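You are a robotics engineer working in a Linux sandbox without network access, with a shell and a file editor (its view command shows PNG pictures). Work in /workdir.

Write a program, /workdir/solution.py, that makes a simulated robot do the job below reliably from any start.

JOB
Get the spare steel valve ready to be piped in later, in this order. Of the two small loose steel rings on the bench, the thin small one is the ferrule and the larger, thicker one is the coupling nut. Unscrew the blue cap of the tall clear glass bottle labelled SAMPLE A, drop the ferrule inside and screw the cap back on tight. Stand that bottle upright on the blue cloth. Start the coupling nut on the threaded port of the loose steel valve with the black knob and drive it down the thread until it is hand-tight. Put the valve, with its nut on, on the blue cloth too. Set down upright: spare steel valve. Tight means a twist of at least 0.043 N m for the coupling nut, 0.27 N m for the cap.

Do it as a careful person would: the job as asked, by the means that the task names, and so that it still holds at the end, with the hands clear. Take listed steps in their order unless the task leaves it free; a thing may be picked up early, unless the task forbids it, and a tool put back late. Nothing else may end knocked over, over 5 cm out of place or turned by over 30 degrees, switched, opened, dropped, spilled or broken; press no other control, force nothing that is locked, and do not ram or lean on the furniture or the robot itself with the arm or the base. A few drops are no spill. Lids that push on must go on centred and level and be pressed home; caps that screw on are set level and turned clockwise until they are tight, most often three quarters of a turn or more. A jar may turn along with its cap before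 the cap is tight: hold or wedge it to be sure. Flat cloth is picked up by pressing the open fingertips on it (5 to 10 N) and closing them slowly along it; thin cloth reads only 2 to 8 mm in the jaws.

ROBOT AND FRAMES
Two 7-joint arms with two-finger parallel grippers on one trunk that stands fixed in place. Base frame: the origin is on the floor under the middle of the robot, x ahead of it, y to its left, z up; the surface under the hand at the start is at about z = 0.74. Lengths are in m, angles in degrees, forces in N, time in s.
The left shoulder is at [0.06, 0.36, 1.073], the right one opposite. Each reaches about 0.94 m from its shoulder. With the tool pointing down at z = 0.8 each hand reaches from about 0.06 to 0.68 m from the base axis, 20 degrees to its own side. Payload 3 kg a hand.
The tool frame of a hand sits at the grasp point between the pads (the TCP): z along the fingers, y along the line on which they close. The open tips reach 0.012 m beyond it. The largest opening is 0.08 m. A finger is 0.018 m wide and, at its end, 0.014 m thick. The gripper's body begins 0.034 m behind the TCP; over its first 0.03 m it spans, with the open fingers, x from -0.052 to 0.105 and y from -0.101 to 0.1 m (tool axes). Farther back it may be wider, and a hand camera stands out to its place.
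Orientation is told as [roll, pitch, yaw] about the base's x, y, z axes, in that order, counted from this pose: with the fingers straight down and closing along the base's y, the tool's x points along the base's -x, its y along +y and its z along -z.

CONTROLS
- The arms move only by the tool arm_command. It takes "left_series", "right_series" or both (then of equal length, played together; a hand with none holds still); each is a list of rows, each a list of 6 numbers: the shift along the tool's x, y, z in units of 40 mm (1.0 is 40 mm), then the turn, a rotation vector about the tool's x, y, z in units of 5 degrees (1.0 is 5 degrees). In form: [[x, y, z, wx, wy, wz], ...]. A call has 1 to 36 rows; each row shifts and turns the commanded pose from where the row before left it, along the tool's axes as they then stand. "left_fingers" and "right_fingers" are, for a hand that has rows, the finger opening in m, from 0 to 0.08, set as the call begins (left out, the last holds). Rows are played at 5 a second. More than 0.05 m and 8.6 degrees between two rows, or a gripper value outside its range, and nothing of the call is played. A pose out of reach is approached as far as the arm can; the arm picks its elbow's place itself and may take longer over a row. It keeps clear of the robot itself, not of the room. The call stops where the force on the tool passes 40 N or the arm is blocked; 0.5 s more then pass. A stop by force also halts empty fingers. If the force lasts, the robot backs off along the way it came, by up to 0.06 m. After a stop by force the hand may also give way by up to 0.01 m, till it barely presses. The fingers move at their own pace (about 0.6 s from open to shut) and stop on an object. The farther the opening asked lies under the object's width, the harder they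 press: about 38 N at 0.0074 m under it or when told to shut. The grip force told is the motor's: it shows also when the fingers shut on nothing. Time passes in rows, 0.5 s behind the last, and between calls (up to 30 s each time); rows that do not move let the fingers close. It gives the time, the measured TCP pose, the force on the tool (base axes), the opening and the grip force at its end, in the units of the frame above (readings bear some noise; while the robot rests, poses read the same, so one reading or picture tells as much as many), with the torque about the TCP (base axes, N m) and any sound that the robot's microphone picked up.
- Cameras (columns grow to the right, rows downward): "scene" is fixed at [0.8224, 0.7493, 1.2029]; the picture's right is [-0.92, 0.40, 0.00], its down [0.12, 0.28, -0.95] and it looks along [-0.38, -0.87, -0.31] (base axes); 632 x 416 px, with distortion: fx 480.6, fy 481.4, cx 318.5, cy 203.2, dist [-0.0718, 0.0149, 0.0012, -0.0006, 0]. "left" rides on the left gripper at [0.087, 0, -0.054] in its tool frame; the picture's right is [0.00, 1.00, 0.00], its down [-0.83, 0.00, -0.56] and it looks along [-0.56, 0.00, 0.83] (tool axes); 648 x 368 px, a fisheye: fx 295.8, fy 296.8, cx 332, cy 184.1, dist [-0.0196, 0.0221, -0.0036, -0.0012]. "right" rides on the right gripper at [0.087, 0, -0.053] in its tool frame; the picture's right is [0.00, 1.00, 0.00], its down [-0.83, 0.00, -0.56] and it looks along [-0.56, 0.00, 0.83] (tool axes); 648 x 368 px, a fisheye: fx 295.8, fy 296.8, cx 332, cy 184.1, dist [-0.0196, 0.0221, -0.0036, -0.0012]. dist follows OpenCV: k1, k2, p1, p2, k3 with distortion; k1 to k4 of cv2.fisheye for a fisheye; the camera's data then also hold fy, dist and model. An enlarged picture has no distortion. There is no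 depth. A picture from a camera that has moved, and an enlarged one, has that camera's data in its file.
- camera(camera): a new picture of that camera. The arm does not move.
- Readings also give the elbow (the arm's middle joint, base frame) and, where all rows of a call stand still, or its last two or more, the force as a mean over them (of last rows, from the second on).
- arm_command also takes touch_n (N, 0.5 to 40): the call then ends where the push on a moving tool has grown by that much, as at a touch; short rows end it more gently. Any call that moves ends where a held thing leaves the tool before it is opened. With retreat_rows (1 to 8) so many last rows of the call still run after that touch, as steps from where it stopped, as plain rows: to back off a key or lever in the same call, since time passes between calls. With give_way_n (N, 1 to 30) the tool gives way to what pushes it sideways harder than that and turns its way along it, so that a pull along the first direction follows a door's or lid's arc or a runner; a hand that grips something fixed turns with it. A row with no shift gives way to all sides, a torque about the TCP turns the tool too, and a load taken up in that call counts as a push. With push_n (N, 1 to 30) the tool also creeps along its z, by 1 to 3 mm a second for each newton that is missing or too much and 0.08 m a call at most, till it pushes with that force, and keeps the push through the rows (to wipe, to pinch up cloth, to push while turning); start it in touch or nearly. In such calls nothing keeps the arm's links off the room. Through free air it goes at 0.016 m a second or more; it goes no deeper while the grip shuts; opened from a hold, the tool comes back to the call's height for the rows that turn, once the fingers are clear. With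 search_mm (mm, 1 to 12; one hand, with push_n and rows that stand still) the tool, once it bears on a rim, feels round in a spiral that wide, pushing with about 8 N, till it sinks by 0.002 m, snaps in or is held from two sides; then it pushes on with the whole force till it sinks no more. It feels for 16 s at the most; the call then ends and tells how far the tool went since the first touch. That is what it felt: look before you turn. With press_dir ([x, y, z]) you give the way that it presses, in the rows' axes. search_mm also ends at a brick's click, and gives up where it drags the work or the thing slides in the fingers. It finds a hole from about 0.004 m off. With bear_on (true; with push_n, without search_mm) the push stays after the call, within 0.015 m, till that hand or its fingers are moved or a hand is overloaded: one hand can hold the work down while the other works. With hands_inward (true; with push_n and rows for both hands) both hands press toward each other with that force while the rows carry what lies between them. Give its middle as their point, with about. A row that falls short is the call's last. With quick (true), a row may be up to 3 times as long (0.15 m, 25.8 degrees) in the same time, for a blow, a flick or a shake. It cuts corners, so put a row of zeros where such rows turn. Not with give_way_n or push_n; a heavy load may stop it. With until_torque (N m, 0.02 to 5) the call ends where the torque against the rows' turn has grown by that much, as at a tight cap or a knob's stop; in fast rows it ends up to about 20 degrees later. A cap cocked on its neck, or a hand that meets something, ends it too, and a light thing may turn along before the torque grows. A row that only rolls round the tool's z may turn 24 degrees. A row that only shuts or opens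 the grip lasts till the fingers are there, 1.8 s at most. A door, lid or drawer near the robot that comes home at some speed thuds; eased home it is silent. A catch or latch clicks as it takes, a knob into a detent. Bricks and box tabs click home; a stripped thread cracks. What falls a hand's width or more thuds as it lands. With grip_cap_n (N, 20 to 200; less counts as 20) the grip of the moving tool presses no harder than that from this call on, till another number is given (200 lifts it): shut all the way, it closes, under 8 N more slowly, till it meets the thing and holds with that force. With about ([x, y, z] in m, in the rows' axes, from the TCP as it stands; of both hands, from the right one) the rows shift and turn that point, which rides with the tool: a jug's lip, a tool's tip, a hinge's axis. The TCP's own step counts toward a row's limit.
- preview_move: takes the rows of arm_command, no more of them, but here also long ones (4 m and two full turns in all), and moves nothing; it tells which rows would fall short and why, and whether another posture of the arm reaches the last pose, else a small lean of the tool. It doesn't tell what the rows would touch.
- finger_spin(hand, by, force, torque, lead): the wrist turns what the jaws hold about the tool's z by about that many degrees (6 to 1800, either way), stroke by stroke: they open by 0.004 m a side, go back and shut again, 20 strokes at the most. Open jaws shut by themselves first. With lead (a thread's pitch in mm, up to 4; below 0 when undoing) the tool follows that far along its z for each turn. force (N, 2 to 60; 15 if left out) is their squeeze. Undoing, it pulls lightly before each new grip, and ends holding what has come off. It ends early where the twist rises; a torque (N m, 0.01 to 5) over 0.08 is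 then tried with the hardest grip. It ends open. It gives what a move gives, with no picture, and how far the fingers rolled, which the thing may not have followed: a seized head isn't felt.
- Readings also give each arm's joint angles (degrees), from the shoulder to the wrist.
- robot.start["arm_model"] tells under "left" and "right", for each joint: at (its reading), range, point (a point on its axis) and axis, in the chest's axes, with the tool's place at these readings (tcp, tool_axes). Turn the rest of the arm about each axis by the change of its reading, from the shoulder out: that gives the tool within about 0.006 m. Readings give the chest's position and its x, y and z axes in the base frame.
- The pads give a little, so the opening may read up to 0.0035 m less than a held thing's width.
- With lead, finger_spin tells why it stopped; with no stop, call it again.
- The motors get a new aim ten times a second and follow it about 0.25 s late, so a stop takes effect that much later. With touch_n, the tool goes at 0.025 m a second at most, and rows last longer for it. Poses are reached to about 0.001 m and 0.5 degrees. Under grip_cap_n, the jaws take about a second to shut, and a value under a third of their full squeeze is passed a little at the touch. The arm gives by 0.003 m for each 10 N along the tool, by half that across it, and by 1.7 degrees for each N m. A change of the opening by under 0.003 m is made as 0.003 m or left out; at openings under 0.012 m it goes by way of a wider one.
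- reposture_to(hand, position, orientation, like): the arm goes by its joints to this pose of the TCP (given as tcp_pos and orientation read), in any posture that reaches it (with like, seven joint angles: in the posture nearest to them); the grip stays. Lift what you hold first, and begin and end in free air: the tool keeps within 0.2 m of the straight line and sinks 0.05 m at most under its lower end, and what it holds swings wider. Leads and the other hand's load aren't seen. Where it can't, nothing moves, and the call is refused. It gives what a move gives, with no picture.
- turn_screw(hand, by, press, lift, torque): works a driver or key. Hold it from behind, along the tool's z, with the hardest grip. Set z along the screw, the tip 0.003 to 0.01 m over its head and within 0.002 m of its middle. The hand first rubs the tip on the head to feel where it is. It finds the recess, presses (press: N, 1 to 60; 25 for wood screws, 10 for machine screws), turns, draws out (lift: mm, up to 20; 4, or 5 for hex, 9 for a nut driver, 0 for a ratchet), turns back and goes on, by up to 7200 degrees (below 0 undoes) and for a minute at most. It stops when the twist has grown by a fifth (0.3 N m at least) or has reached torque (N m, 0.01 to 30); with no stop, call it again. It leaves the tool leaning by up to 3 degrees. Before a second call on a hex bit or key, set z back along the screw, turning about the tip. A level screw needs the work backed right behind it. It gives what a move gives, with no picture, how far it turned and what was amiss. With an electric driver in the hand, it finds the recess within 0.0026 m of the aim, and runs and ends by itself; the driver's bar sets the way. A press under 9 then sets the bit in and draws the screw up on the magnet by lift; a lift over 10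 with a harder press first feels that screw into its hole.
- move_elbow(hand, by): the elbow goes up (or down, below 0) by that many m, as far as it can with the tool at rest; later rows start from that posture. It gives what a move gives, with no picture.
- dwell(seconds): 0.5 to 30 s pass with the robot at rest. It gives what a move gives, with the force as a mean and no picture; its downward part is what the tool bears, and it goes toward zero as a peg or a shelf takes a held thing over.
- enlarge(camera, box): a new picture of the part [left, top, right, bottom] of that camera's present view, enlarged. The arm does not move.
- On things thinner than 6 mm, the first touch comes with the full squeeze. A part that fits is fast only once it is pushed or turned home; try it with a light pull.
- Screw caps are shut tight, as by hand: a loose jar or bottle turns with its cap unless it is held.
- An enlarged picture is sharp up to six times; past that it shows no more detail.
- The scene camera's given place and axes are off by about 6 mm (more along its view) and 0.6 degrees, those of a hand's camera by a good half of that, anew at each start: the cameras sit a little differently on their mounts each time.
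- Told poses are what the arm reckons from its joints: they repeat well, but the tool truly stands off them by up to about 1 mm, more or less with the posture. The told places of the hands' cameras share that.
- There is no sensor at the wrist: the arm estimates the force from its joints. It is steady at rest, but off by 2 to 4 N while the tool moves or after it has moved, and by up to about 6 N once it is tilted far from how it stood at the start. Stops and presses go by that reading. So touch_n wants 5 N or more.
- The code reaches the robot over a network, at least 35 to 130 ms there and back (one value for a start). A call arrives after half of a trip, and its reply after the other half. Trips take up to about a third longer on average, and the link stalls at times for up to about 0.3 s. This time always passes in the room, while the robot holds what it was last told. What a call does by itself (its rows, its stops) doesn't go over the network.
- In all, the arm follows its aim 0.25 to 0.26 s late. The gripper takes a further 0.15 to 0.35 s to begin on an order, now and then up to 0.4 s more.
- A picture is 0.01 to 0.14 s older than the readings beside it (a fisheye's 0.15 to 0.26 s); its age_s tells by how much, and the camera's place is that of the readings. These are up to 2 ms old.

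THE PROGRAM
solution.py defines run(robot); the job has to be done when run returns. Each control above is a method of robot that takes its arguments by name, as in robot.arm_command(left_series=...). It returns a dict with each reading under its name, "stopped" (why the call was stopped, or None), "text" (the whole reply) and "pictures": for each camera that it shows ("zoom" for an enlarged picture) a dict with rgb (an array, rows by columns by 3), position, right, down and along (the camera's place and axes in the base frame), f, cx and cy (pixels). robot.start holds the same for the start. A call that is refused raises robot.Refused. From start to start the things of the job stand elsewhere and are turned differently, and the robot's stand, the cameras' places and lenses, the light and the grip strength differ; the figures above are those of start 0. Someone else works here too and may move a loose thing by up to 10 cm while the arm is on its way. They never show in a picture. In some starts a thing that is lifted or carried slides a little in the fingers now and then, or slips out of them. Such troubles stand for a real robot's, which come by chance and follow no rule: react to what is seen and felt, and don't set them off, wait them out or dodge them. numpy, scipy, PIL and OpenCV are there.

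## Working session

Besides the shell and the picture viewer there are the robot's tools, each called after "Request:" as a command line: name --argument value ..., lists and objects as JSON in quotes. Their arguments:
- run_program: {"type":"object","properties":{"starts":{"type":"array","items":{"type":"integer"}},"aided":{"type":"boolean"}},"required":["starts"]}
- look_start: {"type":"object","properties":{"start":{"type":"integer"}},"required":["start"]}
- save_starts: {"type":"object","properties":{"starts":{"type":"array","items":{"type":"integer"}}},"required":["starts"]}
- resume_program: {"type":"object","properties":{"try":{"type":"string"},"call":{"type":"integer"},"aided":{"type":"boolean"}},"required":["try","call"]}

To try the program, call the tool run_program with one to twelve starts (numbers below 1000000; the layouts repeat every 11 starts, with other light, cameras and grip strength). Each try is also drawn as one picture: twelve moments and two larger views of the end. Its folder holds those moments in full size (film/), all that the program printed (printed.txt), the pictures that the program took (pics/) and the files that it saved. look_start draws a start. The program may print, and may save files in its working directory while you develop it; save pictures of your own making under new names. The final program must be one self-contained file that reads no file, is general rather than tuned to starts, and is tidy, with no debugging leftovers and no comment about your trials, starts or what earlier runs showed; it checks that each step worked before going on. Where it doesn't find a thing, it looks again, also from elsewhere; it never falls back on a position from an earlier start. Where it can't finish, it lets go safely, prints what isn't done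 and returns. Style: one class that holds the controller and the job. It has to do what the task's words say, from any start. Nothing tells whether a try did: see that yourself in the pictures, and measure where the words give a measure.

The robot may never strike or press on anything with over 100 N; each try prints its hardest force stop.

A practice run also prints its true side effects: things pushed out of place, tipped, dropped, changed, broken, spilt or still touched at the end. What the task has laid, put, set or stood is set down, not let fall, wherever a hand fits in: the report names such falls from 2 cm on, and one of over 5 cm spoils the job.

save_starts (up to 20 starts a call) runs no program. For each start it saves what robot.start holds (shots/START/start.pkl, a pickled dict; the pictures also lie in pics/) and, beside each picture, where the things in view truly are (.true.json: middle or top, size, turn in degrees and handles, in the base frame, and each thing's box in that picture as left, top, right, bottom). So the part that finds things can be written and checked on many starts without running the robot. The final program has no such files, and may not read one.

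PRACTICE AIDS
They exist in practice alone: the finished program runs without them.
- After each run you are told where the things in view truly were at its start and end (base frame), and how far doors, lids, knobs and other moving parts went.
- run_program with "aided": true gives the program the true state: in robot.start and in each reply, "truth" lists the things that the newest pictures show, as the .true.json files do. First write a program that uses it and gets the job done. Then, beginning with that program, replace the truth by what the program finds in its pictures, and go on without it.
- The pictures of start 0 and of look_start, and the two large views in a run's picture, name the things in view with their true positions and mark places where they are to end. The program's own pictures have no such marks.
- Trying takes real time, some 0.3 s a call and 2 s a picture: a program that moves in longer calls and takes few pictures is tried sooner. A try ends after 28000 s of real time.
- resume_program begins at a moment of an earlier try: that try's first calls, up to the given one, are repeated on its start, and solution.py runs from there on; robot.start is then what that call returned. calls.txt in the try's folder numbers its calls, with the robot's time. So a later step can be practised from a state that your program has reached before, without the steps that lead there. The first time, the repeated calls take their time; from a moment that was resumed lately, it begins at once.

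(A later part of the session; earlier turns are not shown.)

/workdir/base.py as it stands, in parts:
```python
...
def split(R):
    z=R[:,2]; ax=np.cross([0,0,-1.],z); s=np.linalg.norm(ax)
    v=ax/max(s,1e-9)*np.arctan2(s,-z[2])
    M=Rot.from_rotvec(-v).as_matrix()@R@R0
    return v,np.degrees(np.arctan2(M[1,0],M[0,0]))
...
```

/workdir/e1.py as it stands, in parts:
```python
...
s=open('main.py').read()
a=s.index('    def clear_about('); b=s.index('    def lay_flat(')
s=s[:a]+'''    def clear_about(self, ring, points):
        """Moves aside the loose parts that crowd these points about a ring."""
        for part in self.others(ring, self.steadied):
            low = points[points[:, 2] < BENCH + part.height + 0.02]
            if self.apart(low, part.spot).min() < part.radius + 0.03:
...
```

View /workdir/v/end.png

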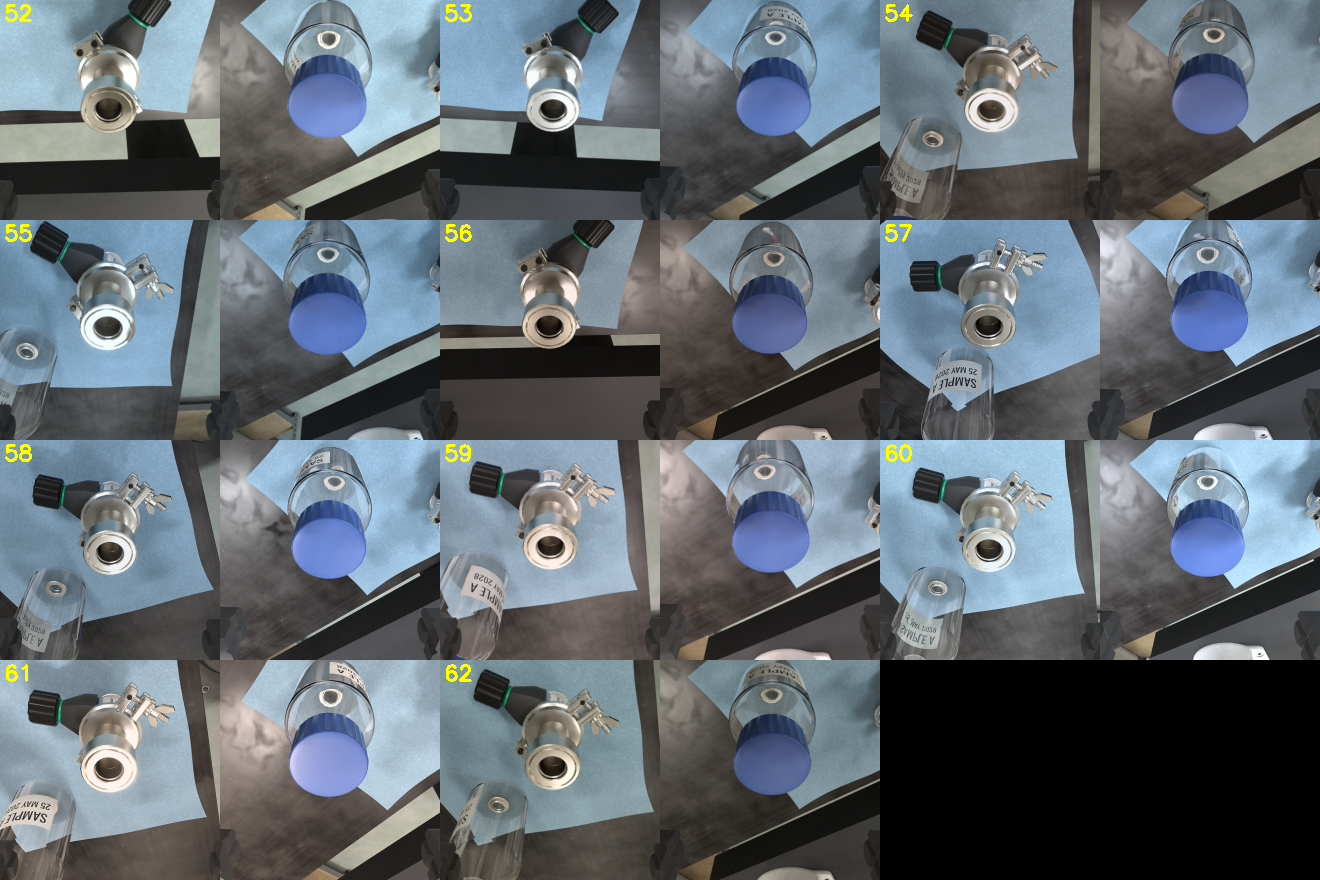

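```bash
cd /workdir && cat > quiet.py <<'E'


# ======================= development only =======================
import sys


class Quiet(ValveJob):
    def __init__(s, robot):
        s.f = open('log.txt', 'w'); s.n = 0; s.T = {}
        super().__init__(robot)

    def log(s, *a):
        print(f"[{s.state['time_s']:.0f} #{s.n}]", *a, file=s.f, flush=True)

    def call(s, control, **k):
        o = super().call(control, **k); s.n += 1
        if control in ('camera', 'enlarge'):
            for t in o.get('truth') or []: s.T[t['name']] = t
        if control == 'arm_command':
            h = 'right' if 'right_series' in k else 'left'; L = s.state
            f = sys._getframe(1); chain = []
            while f and len(chain) < 5: chain.append(f.f_code.co_name); f = f.f_back
            opt = {a.replace(h + '_', ''): (round(b, 3) if isinstance(b, float) else b) for a, b in k.items() if 'series' not in a}
            ex = [l for l in o['text'].split('\n') if not l.startswith(('left_', 'right_', 'chest', 'time_s', 'stopped')) and 'joints allow' not in l and l.strip()]
            s.log('  ', h[0].upper(), '<'.join(chain[1:]), len(k[h + '_series']), opt or '', L[h + '_tcp_pos'], L[h + '_orientation'], 'F', L[h + '_wrist_force'], 'Tz', L[h + '_torque'][2], 'w', L[h + '_grip_width'], 'STOP ' + o['stopped'][:150] if o['stopped'] else '', ' | '.join(ex)[:200])
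        return o

    def reaches(s, *p, hand='right'):
        s.n += 1; return super().reaches(*p, hand=hand)

    NAMES = dict(bottle='lab bottle', cap='cap', ferrule='steel ferrule', nut='coupling nut', valve='spare angle valve')

    def sighting(s, part, guess):
        s.T.pop(s.NAMES[part.name], None)
        r = super().sighting(part, guess); t = s.T.get(s.NAMES[part.name])
        s.log('SIGHT', part.name, None if r is None else np.round(r[:2], 4), 'guess', np.round(guess[:2], 3), 'true', t and (t['centre'], t.get('tilt')))
        return r

    def screw_down(s, part, *a):
        r = super().screw_down(part, *a); s.log('TURNED', part.name, round(r)); return r

    def attempt(s, step, *a, **k):
        def wrapped():
            s.log('STEP', step.__name__)
            try:
                return step()
            except Exception as e:
                s.log('TROUBLE', step.__name__, repr(e)[:200]); print('trouble', s.n, step.__name__, str(e)[:110]); raise
        wrapped.__name__ = step.__name__
        return super().attempt(wrapped, *a, **k)


def run(robot):
    Quiet(robot).run()
E
cat main.py quiet.py > solution.py && python -c "import solution"; for s in 53:129 54:190 56:54 59:198; do echo == $s; n=${s#*:}; sed -n "$((n-6)),$((n+1))p" runs/039_start${s%:*}/calls.txt | tr '\n' ';'; echo; done
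```

```text
== 53:129
123 250.1 s arm_command;124 250.9 s arm_command;125 251.7 s arm_command;126 253.2 s arm_command;127 257.4 s arm_command;128 262.7 s arm_command;129 264.3 s dwell;130 266.0 s arm_command;
== 54:190
184 378.8 s dwell;185 378.8 s enlarge;186 382.0 s arm_command;187 383.0 s arm_command;188 385.0 s arm_command;189 387.8 s arm_command;190 389.4 s dwell;191 391.1 s arm_command;
== 56:54
48 85.7 s arm_command;49 86.5 s arm_command;50 87.2 s arm_command;51 89.0 s arm_command;52 90.6 s arm_command;53 92.4 s arm_command;54 94.0 s dwell;55 95.7 s arm_command;
== 59:198
192 407.7 s arm_command;193 408.7 s arm_command;194 409.5 s arm_command;195 411.6 s arm_command;196 414.6 s arm_command;197 415.3 s arm_command;198 416.9 s dwell;199 418.6 s arm_command;
```

Request:
run_program --starts '[61,53,54,56,59]' --aided true

```text
start 61: the program ran to its end; ended at 865 s after 440 calls; force stops 0; side effects: none; picture: runs/040_start61/film.png
truly, at the start (base frame, m): lab bottle middle [0.587, -0.384, 0.808], turned 0.0 degrees; steel ferrule middle [0.731, -0.294, 0.744], turned 78.0 degrees; wiping cloth middle [0.417, -0.052, 0.741], its own corners [[0.294, 0.074, 0.741], [0.29, -0.165, 0.741], [0.531, -0.172, 0.741], [0.536, 0.067, 0.741]], 100% lying open; spare angle valve middle [0.439, -0.269, 0.79], turned 6.0 degrees; front organiser lid middle [0.697, 0.077, 0.896], turned to -0.0 degrees (shut 0.0, open 100.0); cap middle [0.587, -0.384, 0.869], turned 0.0 degrees; second organiser lid middle [0.754, 0.077, 0.896], turned to -0.0 degrees (shut 0.0, open 100.0); lid middle [0.59, 0.16, 0.829], turned -90.0 degrees; spare valve knob middle [0.385, -0.278, 0.764], turned to -0.0 degrees (shut 0.0, open 180.0); third organiser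 lid middle [0.811, 0.077, 0.896], turned to -0.0 degrees (shut 0.0, open 100.0); lid middle [0.59, 0.24, 0.829], turned -90.0 degrees; silica sand jar middle [0.59, 0.16, 0.786], turned -90.0 degrees; rear organiser lid middle [0.868, 0.077, 0.896], turned to -0.0 degrees (shut 0.0, open 100.0)
truly, at the end (base frame, m): lab bottle middle [0.47, -0.002, 0.809], turned -9.0 degrees; steel ferrule middle [0.467, -0.002, 0.75], turned 76.0 degrees; wiping cloth middle [0.417, -0.052, 0.741], its own corners [[0.294, 0.074, 0.741], [0.29, -0.165, 0.741], [0.531, -0.172, 0.741], [0.536, 0.067, 0.741]], 100% lying open; spare angle valve middle [0.372, -0.103, 0.791], turned 156.0 degrees; coupling nut middle [0.374, -0.101, 0.835], turned 127.0 degrees; spare valve knob middle [0.423, -0.123, 0.764], turned to 0.0 degrees (shut 0.0, open 180.0); cap middle [0.47, -0.002, 0.87], turned -50.0 degrees; slit foam collar middle [0.765, -0.586, 0.907]; ultrasonic cleaner start key middle [0.754, -0.493, 0.815], slid to -0.0 (shut 0.0, open 0.002); foam pad middle [0.762, -0.584, 0.882]; soapy water tray middle [0.578, -0.6, 0.761], turned -90.0 degrees; marker pen middle [0.655, -0.175, 0.749], turned -82.0 degrees; lid middle [0.59, 0.24, 0.829], turned -90.0 degrees
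truly, parts that move: front organiser lid turns from 0 (shut) to 100 (open) degrees: -0 at the start, -0 to -0 on the way, -0 at the end; second organiser lid turns from 0 (shut) to 100 (open) degrees: -0 at the start, -0 to -0 on the way, -0 at the end; spare valve knob turns from 0 (shut) to 180 (open) degrees: -0 at the start, -0 to -0 on the way, 0 at the end; third organiser lid turns from 0 (shut) to 100 (open) degrees: -0 at the start, -0 to -0 on the way, -0 at the end; rear organiser lid turns from 0 (shut) to 100 (open) degrees: -0 at the start, -0 to -0 on the way, -0 at the end; ultrasonic cleaner start key slides from 0 (shut) to 2 (open) mm: -0 at the start, -0 to -0 on the way, -0 at the end; ultrasonic cleaner lid turns from 0 (shut) to 100 (open) degrees: -0 at the start, -0 to -0 on the way, -0 at the end; lower rod holder bolt turns from 0 (shut) to 360 (open) degrees: 0 at the start, 0 to 0 on the way, 0 at the end
Done.

start 53: the program ran to its end; ended at 1028 s after 515 calls; force stops 0; side effects: none; picture: runs/040_start53/film.png
truly, at the start (base frame, m): lab bottle middle [0.54, -0.239, 0.808], turned 30.0 degrees; steel ferrule middle [0.707, -0.332, 0.744], turned -38.0 degrees; wiping cloth middle [0.417, 0.048, 0.741], its own corners [[0.294, 0.174, 0.741], [0.29, -0.065, 0.741], [0.531, -0.072, 0.741], [0.536, 0.167, 0.741]], 100% lying open; spare angle valve middle [0.348, -0.418, 0.79], turned -37.0 degrees; front organiser lid middle [0.697, 0.177, 0.896], turned to -0.0 degrees (shut 0.0, open 100.0); second organiser lid middle [0.754, 0.177, 0.896], turned to -0.0 degrees (shut 0.0, open 100.0); third organiser lid middle [0.811, 0.177, 0.896], turned to -0.0 degrees (shut 0.0, open 100.0); cap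 middle [0.54, -0.239, 0.869], turned 30.0 degrees; blank flange middle [0.753, 0.151, 0.834], turned -10.0 degrees; flange clamp middle [0.798, 0.092, 0.836], turned -90.0 degrees; rear organiser lid middle [0.868, 0.177, 0.896], turned to -0.0 degrees (shut 0.0, open 100.0); spare valve knob middle [0.303, -0.387, 0.764], turned to -0.0 degrees (shut 0.0, open 180.0); blank flange middle [0.751, 0.203, 0.834], turned -50.0 degrees; flange clamp middle [0.796, 0.18, 0.836], turned -90.0 degrees; lid middle [0.59, 0.26, 0.829], turned -90.0 degrees; soapy water tray middle [0.578, -0.5, 0.761], turned -90.0 degrees
truly, at the end (base frame, m): lab bottle middle [0.469, 0.091, 0.809], turned 20.0 degrees; steel ferrule middle [0.469, 0.09, 0.75], turned -134.0 degrees; wiping cloth middle [0.417, 0.048, 0.741], its own corners [[0.294, 0.174, 0.741], [0.29, -0.065, 0.741], [0.531, -0.072, 0.741], [0.536, 0.167, 0.741]], 100% lying open; spare angle valve middle [0.371, -0.008, 0.791], turned 175.0 degrees; slit foam collar middle [0.765, -0.486, 0.907]; soapy water tray middle [0.578, -0.5, 0.761], turned -90.0 degrees; foam pad middle [0.762, -0.484, 0.882]; ultrasonic cleaner lid middle [0.762, -0.496, 0.867], turned to -0.0 degrees (shut 0.0, open 100.0); lid middle [0.59, 0.34, 0.829], turned -90.0 degrees; ultrasonic cleaner start key middle [0.754, -0.393, 0.815], slid to -0.0 (shut 0.0, open 0.002); lid middle [0.59, 0.26, 0.829], turned -90.0 degrees; coupling nut middle [0.372, -0.006, 0.835], turned 113.0 degrees
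truly, parts that move: front organiser lid turns from 0 (shut) to 100 (open) degrees: -0 at the start, -0 to -0 on the way, -0 at the end; second organiser lid turns from 0 (shut) to 100 (open) degrees: -0 at the start, -0 to -0 on the way, -0 at the end; third organiser lid turns from 0 (shut) to 100 (open) degrees: -0 at the start, -0 to -0 on the way, -0 at the end; rear organiser lid turns from 0 (shut) to 100 (open) degrees: -0 at the start, -0 to -0 on the way, -0 at the end; spare valve knob turns from 0 (shut) to 180 (open) degrees: -0 at the start, -0 to -0 on the way, 0 at the end; ultrasonic cleaner lid turns from 0 (shut) to 100 (open) degrees: -0 at the start, -0 to -0 on the way, -0 at the end; ultrasonic cleaner start key slides from 0 (shut) to 2 (open) mm: -0 at the start, -0 to -0 on the way, -0 at the end; lower rod holder bolt turns from 0 (shut) to 360 (open) degrees: 0 at the start, 0 to 0 on the way, 0 at the end
trouble 129 drop_ferrule the right hand was held up (stopped in row 23 (right hand): the held thing left the tool; the commanded pose i
Done.

start 54: the program ran to its end; ended at 1276 s after 665 calls; force stops 0; side effects: none; picture: runs/040_start54/film.png
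truly, at the start (base frame, m): lab bottle middle [0.592, -0.28, 0.808], turned 124.0 degrees; steel ferrule middle [0.81, -0.155, 0.744], turned -2.0 degrees; wiping cloth middle [0.467, 0.098, 0.741], its own corners [[0.344, 0.224, 0.741], [0.34, -0.015, 0.741], [0.581, -0.022, 0.741], [0.586, 0.217, 0.741]], 100% lying open; spare angle valve middle [0.378, -0.392, 0.79], turned -173.0 degrees; cap middle [0.592, -0.28, 0.869], turned 124.0 degrees; spare valve knob middle [0.432, -0.382, 0.764], turned to -0.0 degrees (shut 0.0, open 180.0); front organiser lid middle [0.747, 0.227, 0.896], turned to -0.0 degrees (shut 0.0, open 100.0); soapy water tray middle [0.628, -0.45, 0.761], turned -90.0 degrees; slit foam collar middle [0.815, -0.436, 0.907]; lab thermometer middle [0.36, -0.6, 0.745], turned -90.0 degrees; foam pad middle [0.812, -0.434, 0.882]; second organiser lid middle [0.804, 0.227, 0.896], turned to -0.0 degrees (shut 0.0, open 100.0); ultrasonic cleaner lid middle [0.812, -0.446, 0.867], turned to -0.0 degrees (shut 0.0, open 100.0); measuring jug middle [0.69, -0.7, 0.812], turned -70.0 degrees; lid middle [0.64, 0.31, 0.829], turned -90.0 degrees; third organiser lid middle [0.861, 0.227, 0.896], turned to -0.0 degrees (shut 0.0, open 100.0)
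truly, at the end (base frame, m): lab bottle middle [0.518, 0.151, 0.809], turned 157.0 degrees; steel ferrule middle [0.515, 0.142, 0.75], turned -95.0 degrees; wiping cloth middle [0.467, 0.098, 0.741], its own corners [[0.344, 0.224, 0.741], [0.34, -0.015, 0.741], [0.581, -0.022, 0.741], [0.586, 0.217, 0.741]], 100% lying open; spare angle valve middle [0.421, 0.054, 0.791], turned 142.0 degrees; soapy water tray middle [0.628, -0.45, 0.761], turned -90.0 degrees; slit foam collar middle [0.815, -0.436, 0.907]; foam pad middle [0.812, -0.434, 0.882]; lid middle [0.64, 0.39, 0.829], turned -90.0 degrees; ultrasonic cleaner lid middle [0.812, -0.446, 0.867], turned to -0.0 degrees (shut 0.0, open 100.0); cap middle [0.518, 0.151, 0.869], turned -150.0 degrees; lab thermometer middle [0.36, -0.6, 0.745], turned -90.0 degrees
truly, parts that move: spare valve knob turns from 0 (shut) to 180 (open) degrees: -0 at the start, -0 to -0 on the way, 0 at the end; front organiser lid turns from 0 (shut) to 100 (open) degrees: -0 at the start, -0 to -0 on the way, -0 at the end; second organiser lid turns from 0 (shut) to 100 (open) degrees: -0 at the start, -0 to -0 on the way, -0 at the end; ultrasonic cleaner lid turns from 0 (shut) to 100 (open) degrees: -0 at the start, -0 to -0 on the way, -0 at the end; third organiser lid turns from 0 (shut) to 100 (open) degrees: -0 at the start, -0 to -0 on the way, -0 at the end; ultrasonic cleaner start key slides from 0 (shut) to 2 (open) mm: -0 at the start, -0 to -0 on the way, -0 at the end; lower rod holder bolt turns from 0 (shut) to 360 (open) degrees: 0 at the start, 0 to 0 on the way, 0 at the end; lower rod holder slides from 0 (shut) to 170 (open) mm: 0 at the start, 0 to 0 on the way, 0 at the end
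trouble 128 drop_ferrule the right hand was held up (stopped in row 31 (right hand): the held thing left the tool; the commanded pose i
trouble 271 drop_ferrule the ferrule is not to be found within reach
Done.

start 56: the program ran to its end; ended at 920 s after 474 calls; force stops 0; side effects: none; picture: runs/040_start56/film.png
truly, at the start (base frame, m): lab bottle middle [0.49, -0.218, 0.808], turned -128.0 degrees; steel ferrule middle [0.853, -0.144, 0.744], turned 164.0 degrees; wiping cloth middle [0.367, 0.098, 0.741], its own corners [[0.244, 0.224, 0.741], [0.24, -0.015, 0.741], [0.481, -0.022, 0.741], [0.486, 0.217, 0.741]], 100% lying open; spare angle valve middle [0.39, -0.497, 0.79], turned -39.0 degrees; slit foam collar middle [0.715, -0.436, 0.907]; foam pad middle [0.712, -0.434, 0.882]; cap middle [0.49, -0.218, 0.869], turned -128.0 degrees; ultrasonic cleaner lid middle [0.712, -0.446, 0.867], turned to -0.0 degrees (shut 0.0, open 100.0); front organiser lid middle [0.647, 0.227, 0.896], turned to -0.0 degrees (shut 0.0, open 100.0); soapy water tray middle [0.528, -0.45, 0.761], turned -90.0 degrees; second organiser lid middle [0.704, 0.227, 0.896], turned to -0.0 degrees (shut 0.0, open 100.0); spare valve knob middle [0.346, -0.465, 0.764], turned to -0.0 degrees (shut 0.0, open 180.0); ultrasonic cleaner start key middle [0.704, -0.343, 0.815], slid to -0.0 (shut 0.0, open 0.002); third organiser lid middle [0.761, 0.227, 0.896], turned to -0.0 degrees (shut 0.0, open 100.0); flange clamp middle [0.748, 0.142, 0.836], turned -90.0 degrees; measuring jug middle [0.59, -0.7, 0.812], turned -70.0 degrees
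truly, at the end (base frame, m): lab bottle middle [0.421, 0.152, 0.809], turned -137.0 degrees; steel ferrule middle [0.413, 0.154, 0.75], turned -37.0 degrees; wiping cloth middle [0.367, 0.098, 0.741], its own corners [[0.244, 0.224, 0.741], [0.24, -0.015, 0.741], [0.481, -0.022, 0.741], [0.486, 0.217, 0.741]], 100% lying open; spare angle valve middle [0.323, 0.055, 0.791], turned 149.0 degrees; slit foam collar middle [0.715, -0.436, 0.907]; foam pad middle [0.712, -0.434, 0.882]; ultrasonic cleaner lid middle [0.712, -0.446, 0.867], turned to -0.0 degrees (shut 0.0, open 100.0); soapy water tray middle [0.528, -0.45, 0.761], turned -90.0 degrees; lid middle [0.54, 0.39, 0.829], turned -90.0 degrees; ultrasonic cleaner start key middle [0.704, -0.343, 0.815], slid to -0.0 (shut 0.0, open 0.002); lid middle [0.54, 0.31, 0.829], turned -90.0 degrees; cap middle [0.421, 0.151, 0.87], turned -178.0 degrees; silica gel jar middle [0.54, 0.39, 0.786], turned -90.0 degrees; ultrasonic cleaner middle [0.721, -0.444, 0.802], turned -91.0 degrees; silica sand jar middle [0.54, 0.31, 0.786], turned -90.0 degrees
truly, parts that move: ultrasonic cleaner lid turns from 0 (shut) to 100 (open) degrees: -0 at the start, -0 to -0 on the way, -0 at the end; front organiser lid turns from 0 (shut) to 100 (open) degrees: -0 at the start, -0 to -0 on the way, -0 at the end; second organiser lid turns from 0 (shut) to 100 (open) degrees: -0 at the start, -0 to -0 on the way, -0 at the end; spare valve knob turns from 0 (shut) to 180 (open) degrees: -0 at the start, -0 to -0 on the way, 0 at the end; ultrasonic cleaner start key slides from 0 (shut) to 2 (open) mm: -0 at the start, -0 to -0 on the way, -0 at the end; third organiser lid turns from 0 (shut) to 100 (open) degrees: -0 at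 the start, -0 to -0 on the way, -0 at the end; lower rod holder bolt turns from 0 (shut) to 360 (open) degrees: 0 at the start, 0 to 0 on the way, 0 at the end; lower rod holder slides from 0 (shut) to 170 (open) mm: 0 at the start, 0 to 0 on the way, 0 at the end
trouble 144 drop_ferrule the right hand was held up (stopped in row 4 (right hand): the held thing left the tool; the commanded pose is
Done.

start 59: the program ran to its end; ended at 979 s after 508 calls; force stops 0; side effects: none; picture: runs/040_start59/film.png
truly, at the start (base frame, m): lab bottle middle [0.504, -0.075, 0.808], turned -55.0 degrees; steel ferrule middle [0.79, -0.121, 0.744], turned 159.0 degrees; wiping cloth middle [0.367, 0.098, 0.741], its own corners [[0.244, 0.224, 0.741], [0.24, -0.015, 0.741], [0.481, -0.022, 0.741], [0.486, 0.217, 0.741]], 100% lying open; spare angle valve middle [0.337, -0.397, 0.79], turned -48.0 degrees; front organiser lid middle [0.647, 0.227, 0.896], turned to -0.0 degrees (shut 0.0, open 100.0); second organiser lid middle [0.704, 0.227, 0.896], turned to -0.0 degrees (shut 0.0, open 100.0); centring ring middle [0.646, 0.123, 0.832], turned 70.0 degrees; centring ring middle [0.644, 0.175, 0.832], turned 30.0 degrees; centring ring middle [0.646, 0.227, 0.832], turned -10.0 degrees; third organiser lid middle [0.761, 0.227, 0.896], turned to -0.0 degrees (shut 0.0, open 100.0); cap middle [0.504, -0.075, 0.869], turned -55.0 degrees; centring ring middle [0.644, 0.279, 0.832], turned -50.0 degrees; lid middle [0.54, 0.31, 0.829], turned -90.0 degrees; spare valve knob middle [0.299, -0.357, 0.764], turned to -0.0 degrees (shut 0.0, open 180.0); rear organiser lid middle [0.818, 0.227, 0.896], turned to -0.0 degrees (shut 0.0, open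 100.0); centring ring middle [0.646, 0.331, 0.832], turned -90.0 degrees
truly, at the end (base frame, m): lab bottle middle [0.423, 0.151, 0.809], turned -57.0 degrees; steel ferrule middle [0.418, 0.154, 0.75], turned -140.0 degrees; wiping cloth middle [0.366, 0.099, 0.741], its own corners [[0.244, 0.224, 0.741], [0.24, -0.015, 0.741], [0.48, -0.021, 0.741], [0.486, 0.216, 0.741]], 100% lying open; spare angle valve middle [0.312, 0.064, 0.791], turned 149.0 degrees; slit foam collar middle [0.715, -0.436, 0.907]; foam pad middle [0.712, -0.434, 0.882]; ultrasonic cleaner lid middle [0.712, -0.446, 0.867], turned to -0.0 degrees (shut 0.0, open 100.0); soapy water tray middle [0.528, -0.45, 0.761], turned -90.0 degrees; lid middle [0.54, 0.39, 0.829], turned -90.0 degrees; ultrasonic cleaner start key middle [0.704, -0.343, 0.815], slid to -0.0 (shut 0.0, open 0.002); lid middle [0.54, 0.31, 0.829], turned -90.0 degrees; cap middle [0.423, 0.151, 0.87], turned -103.0 degrees; ultrasonic cleaner middle [0.721, -0.444, 0.802], turned -91.0 degrees; silica gel jar middle [0.54, 0.39, 0.786], turned -90.0 degrees; silica sand jar middle [0.54, 0.31, 0.786], turned -90.0 degrees; front organiser lid middle [0.647, 0.227, 0.896], turned to -0.0 degrees (shut 0.0, open 100.0)
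truly, parts that move: front organiser lid turns from 0 (shut) to 100 (open) degrees: -0 at the start, -0 to -0 on the way, -0 at the end; second organiser lid turns from 0 (shut) to 100 (open) degrees: -0 at the start, -0 to -0 on the way, -0 at the end; third organiser lid turns from 0 (shut) to 100 (open) degrees: -0 at the start, -0 to -0 on the way, -0 at the end; spare valve knob turns from 0 (shut) to 180 (open) degrees: -0 at the start, -0 to -0 on the way, 0 at the end; rear organiser lid turns from 0 (shut) to 100 (open) degrees: -0 at the start, -0 to -0 on the way, -0 at the end; ultrasonic cleaner lid turns from 0 (shut) to 100 (open) degrees: -0 at the start, -0 to -0 on the way, -0 at the end; ultrasonic cleaner start key slides from 0 (shut) to 2 (open) mm: -0 at the start, -0 to -0 on the way, -0 at the end; lower rod holder bolt turns from 0 (shut) to 360 (open) degrees: 0 at the start, 0 to 0 on the way, 0 at the end
trouble 130 drop_ferrule the right hand was held up (stopped in row 11 (right hand): the held thing left the tool; the commanded pose i
trouble 237 stand_bottle the right hand was held up (stopped in row 22 (right hand): the held thing left the tool; the commanded pose i
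Done.
```

```bash
cd /workdir && cat > cmpc.py <<'E'
import sys,re,difflib
def rd(d):
    L=[l.split() for l in open(f'runs/{d}/calls.txt') if re.match(r'\d+ ',l)]
    return [(int(b[0]),float(b[1]),b[3],round(float(b[1])-float(a[1]),1)) for a,b in zip([['0','0']]+L,L)]
A,B=rd(sys.argv[1]),rd(sys.argv[2])
sm=difflib.SequenceMatcher(None,[a[2] for a in A],[b[2] for b in B],autojunk=False)
for op,i,j,k,l in sm.get_opcodes():
    if op!='equal': print(op,A[i:j],B[k:l])
    else:
        for a,b in zip(A[i:j],B[k:l]):
            if abs(a[3]-b[3])>0.7 and a[2]=='arm_command': print('  dt',a,b)
E
python cmpc.py 039_start61 040_start61 | cut -c1-200 | head -70; grep -h TURNED runs/040_start*/log.txt
```

```text
  dt (35, 36.8, 'arm_command', 2.1) (35, 38.0, 'arm_command', 2.9)
  dt (48, 85.4, 'arm_command', 3.3) (48, 86.7, 'arm_command', 2.5)
  dt (57, 96.3, 'arm_command', 2.3) (57, 96.5, 'arm_command', 1.5)
  dt (120, 223.7, 'arm_command', 0.8) (120, 224.7, 'arm_command', 2.1)
  dt (121, 225.8, 'arm_command', 2.1) (121, 229.0, 'arm_command', 4.3)
  dt (122, 230.1, 'arm_command', 4.3) (122, 231.5, 'arm_command', 2.5)
  dt (123, 232.1, 'arm_command', 2.0) (123, 235.0, 'arm_command', 3.5)
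  dt (124, 235.6, 'arm_command', 3.5) (124, 235.8, 'arm_command', 0.8)
  dt (125, 236.4, 'arm_command', 0.8) (125, 237.8, 'arm_command', 2.0)
  dt (126, 238.4, 'arm_command', 2.0) (126, 242.2, 'arm_command', 4.4)
  dt (127, 242.8, 'arm_command', 4.4) (127, 245.7, 'arm_command', 3.5)
  dt (129, 249.6, 'arm_command', 3.3) (129, 256.8, 'arm_command', 7.7)
  dt (130, 257.4, 'arm_command', 7.8) (130, 258.2, 'arm_command', 1.4)
  dt (131, 258.7, 'arm_command', 1.3) (131, 262.0, 'arm_command', 3.8)
  dt (132, 262.5, 'arm_command', 3.8) (132, 263.5, 'arm_command', 1.5)
delete [(134, 265.8, 'arm_command', 1.8)] []
  dt (145, 281.5, 'arm_command', 4.5) (144, 280.1, 'arm_command', 3.7)
  dt (153, 298.3, 'arm_command', 1.7) (152, 295.7, 'arm_command', 0.7)
  dt (155, 306.2, 'arm_command', 6.5) (154, 298.7, 'arm_command', 1.4)
  dt (156, 308.0, 'arm_command', 1.8) (155, 305.3, 'arm_command', 6.6)
  dt (157, 308.7, 'arm_command', 0.7) (156, 306.9, 'arm_command', 1.6)
  dt (166, 330.8, 'arm_command', 7.8) (165, 327.5, 'arm_command', 7.0)
  dt (176, 354.8, 'arm_command', 5.1) (175, 355.4, 'arm_command', 8.9)
  dt (199, 413.8, 'arm_command', 1.3) (198, 414.4, 'arm_command', 2.2)
delete [(214, 439.1, 'arm_command', 3.2)] []
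  dt (215, 440.1, 'arm_command', 1.0) (213, 439.6, 'arm_command', 3.2)
  dt (238, 488.0, 'arm_command', 8.3) (236, 489.5, 'arm_command', 9.1)
  dt (252, 511.6, 'arm_command', 3.7) (250, 514.1, 'arm_command', 4.6)
  dt (258, 529.0, 'arm_command', 4.8) (256, 530.2, 'arm_command', 4.1)
  dt (328, 660.0, 'arm_command', 3.0) (326, 661.0, 'arm_command', 4.0)
  dt (347, 699.0, 'arm_command', 3.3) (345, 700.4, 'arm_command', 4.2)
[463 #217] TURNED cap 434
[918 #445] TURNED nut 521
[706 #370] TURNED cap 432
[1160 #595] TURNED nut 536
[458 #231] TURNED cap 428
[806 #403] TURNED nut 537
[433 #218] TURNED cap 434
[858 #437] TURNED nut 545
[414 #198] TURNED cap 428
[749 #369] TURNED nut 530
```

```bash
cd /workdir && grep -h "twist<screw_down" runs/040_start61/log.txt | cut -c1-330 | sed 's/R play<twist<screw_down<fasten//'; grep -E "STEP|TROUBLE|SIGHT" runs/040_start54/log.txt | sed -n 6,45p | cut -c1-170
```

```text
[366 #179]    R twist<screw_down<screw_down<fasten 22 {'push_n': 5, 'until_torque': 0.45} [0.4787, -0.2401, 0.8782] [0.3, -0.1, 46.2] F [2.3, 3.8, 2.4] Tz -0.11 w 0.0463  
[379 #184]    R twist<screw_down<screw_down<fasten 22 {'push_n': 5, 'until_torque': 0.45} [0.479, -0.2402, 0.8768] [0.1, -0.2, 45.8] F [1.7, 3.0, 3.0] Tz -0.09 w 0.047  
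[393 #189]    R twist<screw_down<screw_down<fasten 22 {'push_n': 5, 'until_torque': 0.45} [0.4794, -0.2395, 0.8754] [0.1, -0.2, 46.0] F [3.1, 2.0, 6.4] Tz -0.11 w 0.0468  
[406 #194]    R twist<screw_down<screw_down<fasten 22 {'push_n': 5, 'until_torque': 0.45} [0.4789, -0.2392, 0.8747] [0.2, 0.0, 63.7] F [2.3, 2.2, 0.4] Tz -0.19 w 0.0459 STOP stopped in row 19 (right hand): the torque grew by the amount asked; the commanded pose is now the measured one 
[414 #198]    R twist<screw_down<screw_down<fasten 15 {'push_n': 5, 'until_torque': 0.45} [0.4774, -0.2411, 0.8746] [0.4, 0.0, 150.1] F [-1.3, 0.7, -2.1] Tz -0.03 w 0.047 STOP stopped in row 4 (right hand): the torque grew by the amount asked; the commanded pose is now the measured one 
[669 #330]    R twist<screw_down<screw_down<fasten 14 {'push_n': 5, 'until_torque': 0.3} [0.3966, -0.4393, 0.845] [0.6, 0.2, 54.1] F [-2.8, 4.3, 5.1] Tz 0.0 w 0.0313  
[680 #335]    R twist<screw_down<screw_down<fasten 14 {'push_n': 5, 'until_torque': 0.3} [0.3963, -0.4399, 0.8442] [0.3, 0.1, 53.8] F [-2.3, 1.2, 4.3] Tz 0.02 w 0.0315  
[690 #340]    R twist<screw_down<screw_down<fasten 14 {'push_n': 5, 'until_torque': 0.3} [0.397, -0.4397, 0.8438] [0.1, 0.2, 54.1] F [-4.1, 1.9, 6.3] Tz -0.03 w 0.0317  
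[700 #345]    R twist<screw_down<screw_down<fasten 14 {'push_n': 5, 'until_torque': 0.3} [0.3965, -0.4399, 0.8428] [0.1, 0.1, 53.9] F [0.4, 1.7, 4.5] Tz 0.04 w 0.0315  
[712 #350]    R twist<screw_down<screw_down<fasten 14 {'push_n': 5, 'until_torque': 0.3} [0.3965, -0.4392, 0.8425] [0.4, 0.1, 54.2] F [-0.2, 3.5, 6.4] Tz -0.1 w 0.0315  
[722 #355]    R twist<screw_down<screw_down<fasten 14 {'push_n': 5, 'until_torque': 0.3} [0.3966, -0.44, 0.8423] [0.3, 0.2, 53.6] F [0.7, 1.5, 6.2] Tz -0.03 w 0.0317  
[733 #360]    R twist<screw_down<screw_down<fasten 14 {'push_n': 5, 'until_torque': 0.3} [0.3966, -0.4395, 0.842] [0.0, 0.1, 54.1] F [-0.9, 2.8, 3.7] Tz 0.03 w 0.0315  
[742 #365]    R twist<screw_down<screw_down<fasten 14 {'push_n': 5, 'until_torque': 0.3} [0.3967, -0.4397, 0.8415] [-0.2, 0.2, 86.7] F [1.3, 1.9, -1.7] Tz 0.08 w 0.0315 STOP stopped in row 9 (right hand): the torque grew by the amount asked; the commanded pose is now the measured one 
[749 #369]    R twist<screw_down<screw_down<fasten 15 {'push_n': 5, 'until_torque': 0.3} [0.3968, -0.4397, 0.8417] [-0.1, -0.1, 120.9] F [1.0, 0.9, -1.1] Tz -0.05 w 0.0317 STOP stopped in row 4 (right hand): the torque grew by the amount asked; the commanded pose is now the measured one 
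[97 #58] SIGHT bottle [ 0.591  -0.2792] guess [ 0.59 -0.28] true ([0.592, -0.28, 0.808], 0)
[122 #69] SIGHT bottle [ 0.4987 -0.0804] guess [ 0.5  -0.08] true ([0.5, -0.081, 0.808], 0)
[138 #74] SIGHT bottle [ 0.4987 -0.0807] guess [ 0.499 -0.08 ] true ([0.5, -0.081, 0.808], 0)
[145 #79] SIGHT bottle [ 0.4962 -0.0813] guess [ 0.499 -0.081] true ([0.498, -0.08, 0.809], 2)
[145 #79] STEP open_bottle
[147 #83] SIGHT bottle [ 0.4962 -0.0814] guess [ 0.496 -0.081] true ([0.498, -0.08, 0.809], 2)
[200 #103] STEP park_cap
[217 #108] STEP drop_ferrule
[222 #112] SIGHT bottle [ 0.4964 -0.0799] guess [ 0.496 -0.081] true ([0.498, -0.08, 0.808], 0)
[240 #122] SIGHT ferrule [ 0.8087 -0.1542] guess [ 0.808 -0.154] true ([0.81, -0.155, 0.744], 0)
[255 #128] TROUBLE drop_ferrule RuntimeError('the right hand was held up (stopped in row 31 (right hand): the held thing left the tool; the commanded pose is now the meas
[260 #131] STEP drop_ferrule
[262 #135] SIGHT bottle [ 0.4966 -0.08  ] guess [ 0.496 -0.08 ] true None
[298 #163] SIGHT ferrule None guess [0.7   0.031] true None
[358 #218] SIGHT ferrule None guess [0.702 0.032] true None
[385 #229] SIGHT bottle [ 0.4911 -0.0802] guess [ 0.497 -0.08 ] true None
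[424 #242] SIGHT cap [ 0.5396 -0.2067] guess [ 0.54  -0.208] true None
[461 #256] SIGHT ferrule [ 0.516  -0.1309] guess [ 0.536 -0.122] true None
[474 #261] SIGHT ferrule [ 0.5186 -0.1348] guess [ 0.516 -0.131] true None
[497 #271] TROUBLE drop_ferrule RuntimeError('the ferrule is not to be found within reach')
[501 #274] STEP drop_ferrule
[507 #279] SIGHT bottle [ 0.4553 -0.2563] guess [ 0.457 -0.256] true None
[516 #286] SIGHT bottle [ 0.4557 -0.256 ] guess [ 0.455 -0.256] true None
[540 #297] SIGHT bottle [ 0.4589 -0.0818] guess [ 0.46 -0.08] true None
[557 #302] SIGHT bottle [ 0.4591 -0.0813] guess [ 0.459 -0.082] true None
[564 #307] SIGHT bottle [ 0.4575 -0.0823] guess [ 0.459 -0.081] true None
[566 #311] SIGHT bottle [ 0.4572 -0.0825] guess [ 0.457 -0.082] true None
[584 #321] SIGHT ferrule [ 0.5734 -0.1705] guess [ 0.576 -0.172] true None
[609 #333] STEP close_bottle
[621 #339] SIGHT cap [ 0.6107 -0.2572] guess [ 0.612 -0.256] true ([0.612, -0.257, 0.753], 0)
[710 #375] SIGHT bottle [ 0.4567 -0.0827] guess [ 0.457 -0.082] true ([0.458, -0.083, 0.808], 0)
[710 #375] STEP stand_bottle
[728 #384] SIGHT bottle [ 0.4569 -0.0831] guess [ 0.457 -0.083] true ([0.458, -0.083, 0.808], 0)
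[758 #398] SIGHT bottle [0.515  0.1511] guess [0.516 0.152] true ([0.518, 0.151, 0.809], 0)
[768 #406] STEP fetch_nut
[782 #411] SIGHT nut [ 0.9484 -0.2151] guess [ 0.949 -0.214] true ([0.951, -0.215, 0.748], 0)
[825 #425] SIGHT nut [ 0.9176 -0.2198] guess [ 0.916 -0.22 ] true ([0.92, -0.22, 0.748], 0)
[838 #430] SIGHT nut [ 0.918  -0.2201] guess [ 0.918 -0.22 ] true ([0.92, -0.22, 0.748], 0)
[876 #447] SIGHT nut [ 0.7926 -0.1978] guess [ 0.793 -0.196] true ([0.794, -0.198, 0.748], 0)
[876 #447] STEP hold_valve
```

```bash
cd /workdir && awk '{match($0,/#[0-9]+/); n=substr($0,RSTART+1,RLENGTH-1)+0; if((n>=116&&n<=135)||(n>=150&&n<=157)||(n>=210&&n<=216)) print}' runs/040_start61/log.txt | cut -c1-260; sed -n '116,136p' runs/039_start61/calls.txt | tr '\n' ';'
```

```text
[216 #116]    R twist<unscrew<open_bottle<wrapped 19  [0.4783, -0.2421, 0.8766] [-0.2, 0.3, 156.0] F [5.6, 1.8, -3.3] Tz 0.0 w 0.047  
[218 #117]    R grip<regrip<unscrew<open_bottle 3 {'fingers': 0.06} [0.4788, -0.2418, 0.8766] [-0.1, 0.1, 156.1] F [-0.9, 0.3, -1.3] Tz -0.02 w 0.0599  
[222 #118]    R move<go<regrip<unscrew 15  [0.4753, -0.2415, 0.8769] [0.4, 0.3, 45.7] F [0.5, -1.5, -2.6] Tz 0.0 w 0.0599  
[223 #119]    R move<go<regrip<unscrew 1  [0.477, -0.2416, 0.8771] [-0.2, -0.1, 46.3] F [1.1, -1.0, -1.0] Tz -0.04 w 0.0599  
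[225 #120]    R grip<regrip<unscrew<open_bottle 3 {'fingers': 0.0} [0.4775, -0.2415, 0.8771] [-0.3, -0.2, 46.2] F [2.3, -1.9, -0.3] Tz -0.03 w 0.0466  
[229 #121]    R twist<unscrew<open_bottle<wrapped 19  [0.4784, -0.2414, 0.8785] [-0.1, 0.4, 156.0] F [5.9, 0.1, -2.2] Tz -0.1 w 0.0466  
[232 #122]    R grip<regrip<unscrew<open_bottle 3 {'fingers': 0.06} [0.479, -0.2413, 0.8784] [-0.1, 0.2, 156.0] F [-1.5, -0.9, -2.5] Tz -0.02 w 0.0598  
[235 #123]    R move<go<regrip<unscrew 15  [0.4755, -0.2415, 0.8789] [-0.2, 0.2, 45.9] F [-0.5, -0.3, -1.8] Tz -0.05 w 0.0598  
[236 #124]    R move<go<regrip<unscrew 1  [0.4771, -0.242, 0.8774] [0.3, 0.0, 46.1] F [-2.0, 0.9, -1.3] Tz -0.06 w 0.0598  
[238 #125]    R grip<regrip<unscrew<open_bottle 3 {'fingers': 0.0} [0.4772, -0.242, 0.8775] [0.2, 0.0, 46.5] F [-0.2, -1.0, -0.8] Tz -0.01 w 0.0457  
[242 #126]    R twist<unscrew<open_bottle<wrapped 19  [0.4789, -0.2413, 0.88] [-0.1, 0.2, 156.4] F [4.2, -2.2, -3.1] Tz -0.02 w 0.0457  
[246 #127]    R move<unscrew<open_bottle<wrapped 15 {'touch_n': 7} [0.4747, -0.2421, 0.9078] [0.0, 0.0, 155.8] F [-1.3, 0.0, -2.1] Tz -0.16 w 0.0457  
[246 #127] STEP park_cap
[249 #128]    R move<go<carry<put_down 8  [0.4748, -0.2426, 0.9453] [0.0, 0.0, 155.8] F [-0.4, -0.2, -1.9] Tz -0.01 w 0.0457  
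[257 #129]    R move<go<carry<put_down 36  [0.5873, -0.3551, 0.7841] [0.1, -0.3, 175.2] F [0.2, 0.7, -1.3] Tz -0.1 w 0.0457  
[258 #130]    R move<go<carry<put_down 4  [0.5638, -0.3875, 0.784] [0.1, -0.2, 176.8] F [-0.4, 0.8, -1.6] Tz 0.01 w 0.0457  
[262 #131]    R move<touch_down<put_down<park_cap 19 {'touch_n': 5} [0.5641, -0.3878, 0.7582] [0.0, -0.2, 176.8] F [-1.3, 0.0, -1.3] Tz -0.05 w 0.0457 STOP stopped in row 16 (right hand): the force on the tool changed by as much as was asked; the commanded pos
[264 #132]    R grip<let_go<put_down<park_cap 3 {'fingers': 0.075} [0.5641, -0.3878, 0.7582] [0.1, -0.2, 176.8] F [-1.2, 0.1, -1.3] Tz -0.04 w 0.0749  
[265 #133]    R move<go<let_go<put_down 6  [0.5643, -0.3878, 0.828] [-0.3, -0.3, 176.9] F [0.2, -0.4, -2.0] Tz -0.03 w 0.0749  
[265 #133] STEP drop_ferrule
[270 #135]    R move<go<watch<drop_ferrule 18 {'fingers': 0.08} [0.4755, -0.2416, 0.9437] [-0.2, -0.1, 101.2] F [-1.3, -0.4, -0.1] Tz -0.03 w 0.0797  
[294 #150]    R move<go<take<take_ring 1  [0.728, -0.2941, 0.7544] [0.0, 0.2, 95.5] F [0.4, 0.4, -0.8] Tz -0.08 w 0.0518  
[295 #151]    R move<go<take<take_ring 1  [0.7294, -0.2933, 0.7555] [0.2, -0.3, 96.0] F [0.0, 0.4, -0.6] Tz -0.04 w 0.0518  
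[296 #152]    R move<go<take<take_ring 1  [0.7283, -0.2947, 0.7546] [0.0, 0.2, 95.5] F [-0.4, -0.2, -0.2] Tz 0.01 w 0.0518  
[297 #153]    R grip<take<take_ring<drop_ferrule 3 {'fingers': 0.0} [0.729, -0.2946, 0.7549] [0.0, 0.2, 95.5] F [-1.0, -0.9, -0.1] Tz 0.04 w 0.0238  
[299 #154]    R move<go<carry<drop_ferrule 3  [0.7292, -0.2943, 0.7669] [-0.2, -0.3, 95.5] F [-3.6, 0.3, -0.4] Tz -0.11 w 0.0238  
[305 #155]    R move<go<carry<drop_ferrule 30  [0.4774, -0.2404, 0.9136] [0.1, -0.2, 100.8] F [0.9, 0.3, -1.6] Tz -0.05 w 0.0236  
[307 #156]    R move<go<drop_ferrule<wrapped 5 {'touch_n': 8} [0.4769, -0.2413, 0.8941] [-0.1, 0.3, 101.2] F [-2.3, -1.9, -0.6] Tz 0.1 w 0.0236  
[308 #157]    R grip<drop_ferrule<wrapped<attempt 3 {'fingers': 0.052} [0.477, -0.2413, 0.8942] [-0.1, 0.3, 101.3] F [-2.3, -2.0, -0.5] Tz 0.08 w 0.0517  heard: thud
[435 #210]    R move<go<hover<hover_over 5 {'touch_n': 12} [0.4755, -0.2407, 0.9435] [0.0, -0.2, 105.9] F [-0.7, 0.5, -0.8] Tz -0.02 w 0.0799  
[436 #212] SIGHT bottle [ 0.4764 -0.2411] guess [ 0.476 -0.241] true ([0.479, -0.241, 0.808], 0)
[440 #213]    R move<go<take<pick 7 {'touch_n': 8, 'fingers': 0.075} [0.476, -0.2408, 0.88] [0.0, -0.2, 105.9] F [-1.9, -0.5, -1.0] Tz -0.04 w 0.0749  
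[440 #214]    R move<go<take<pick 2  [0.4767, -0.2417, 0.8742] [-0.1, 0.3, 105.9] F [-0.5, 0.0, -0.5] Tz -0.05 w 0.0749  
[443 #215]    R grip<take<pick<stand_on_cloth 3 {'fingers': 0.0} [0.477, -0.2416, 0.8743] [-0.1, 0.3, 105.9] F [-0.9, 0.3, -0.1] Tz -0.07 w 0.0464  
[446 #216]    R move<go<carry<put_down 6  [0.4769, -0.2416, 0.9008] [0.1, -0.2, 105.9] F [-1.1, 0.0, -3.2] Tz 0.0 w 0.0464  
116 216.2 s arm_command;117 218.7 s arm_command;118 222.2 s arm_command;119 222.9 s arm_command;120 223.7 s arm_command;121 225.8 s arm_command;122 230.1 s arm_command;123 232.1 s arm_command;124 235.6 s arm_command;125 236.4 s arm_command;126 238.4 s arm_command;127 242.8 s arm_command;128 246.3 s arm_command;129 249.6 s arm_command;130 257.4 s arm_command;131 258.7 s arm_command;132 262.5 s arm_command;133 264.0 s arm_command;134 265.8 s arm_command;135 265.8 s preview_move;136 270.0 s arm_command;
```

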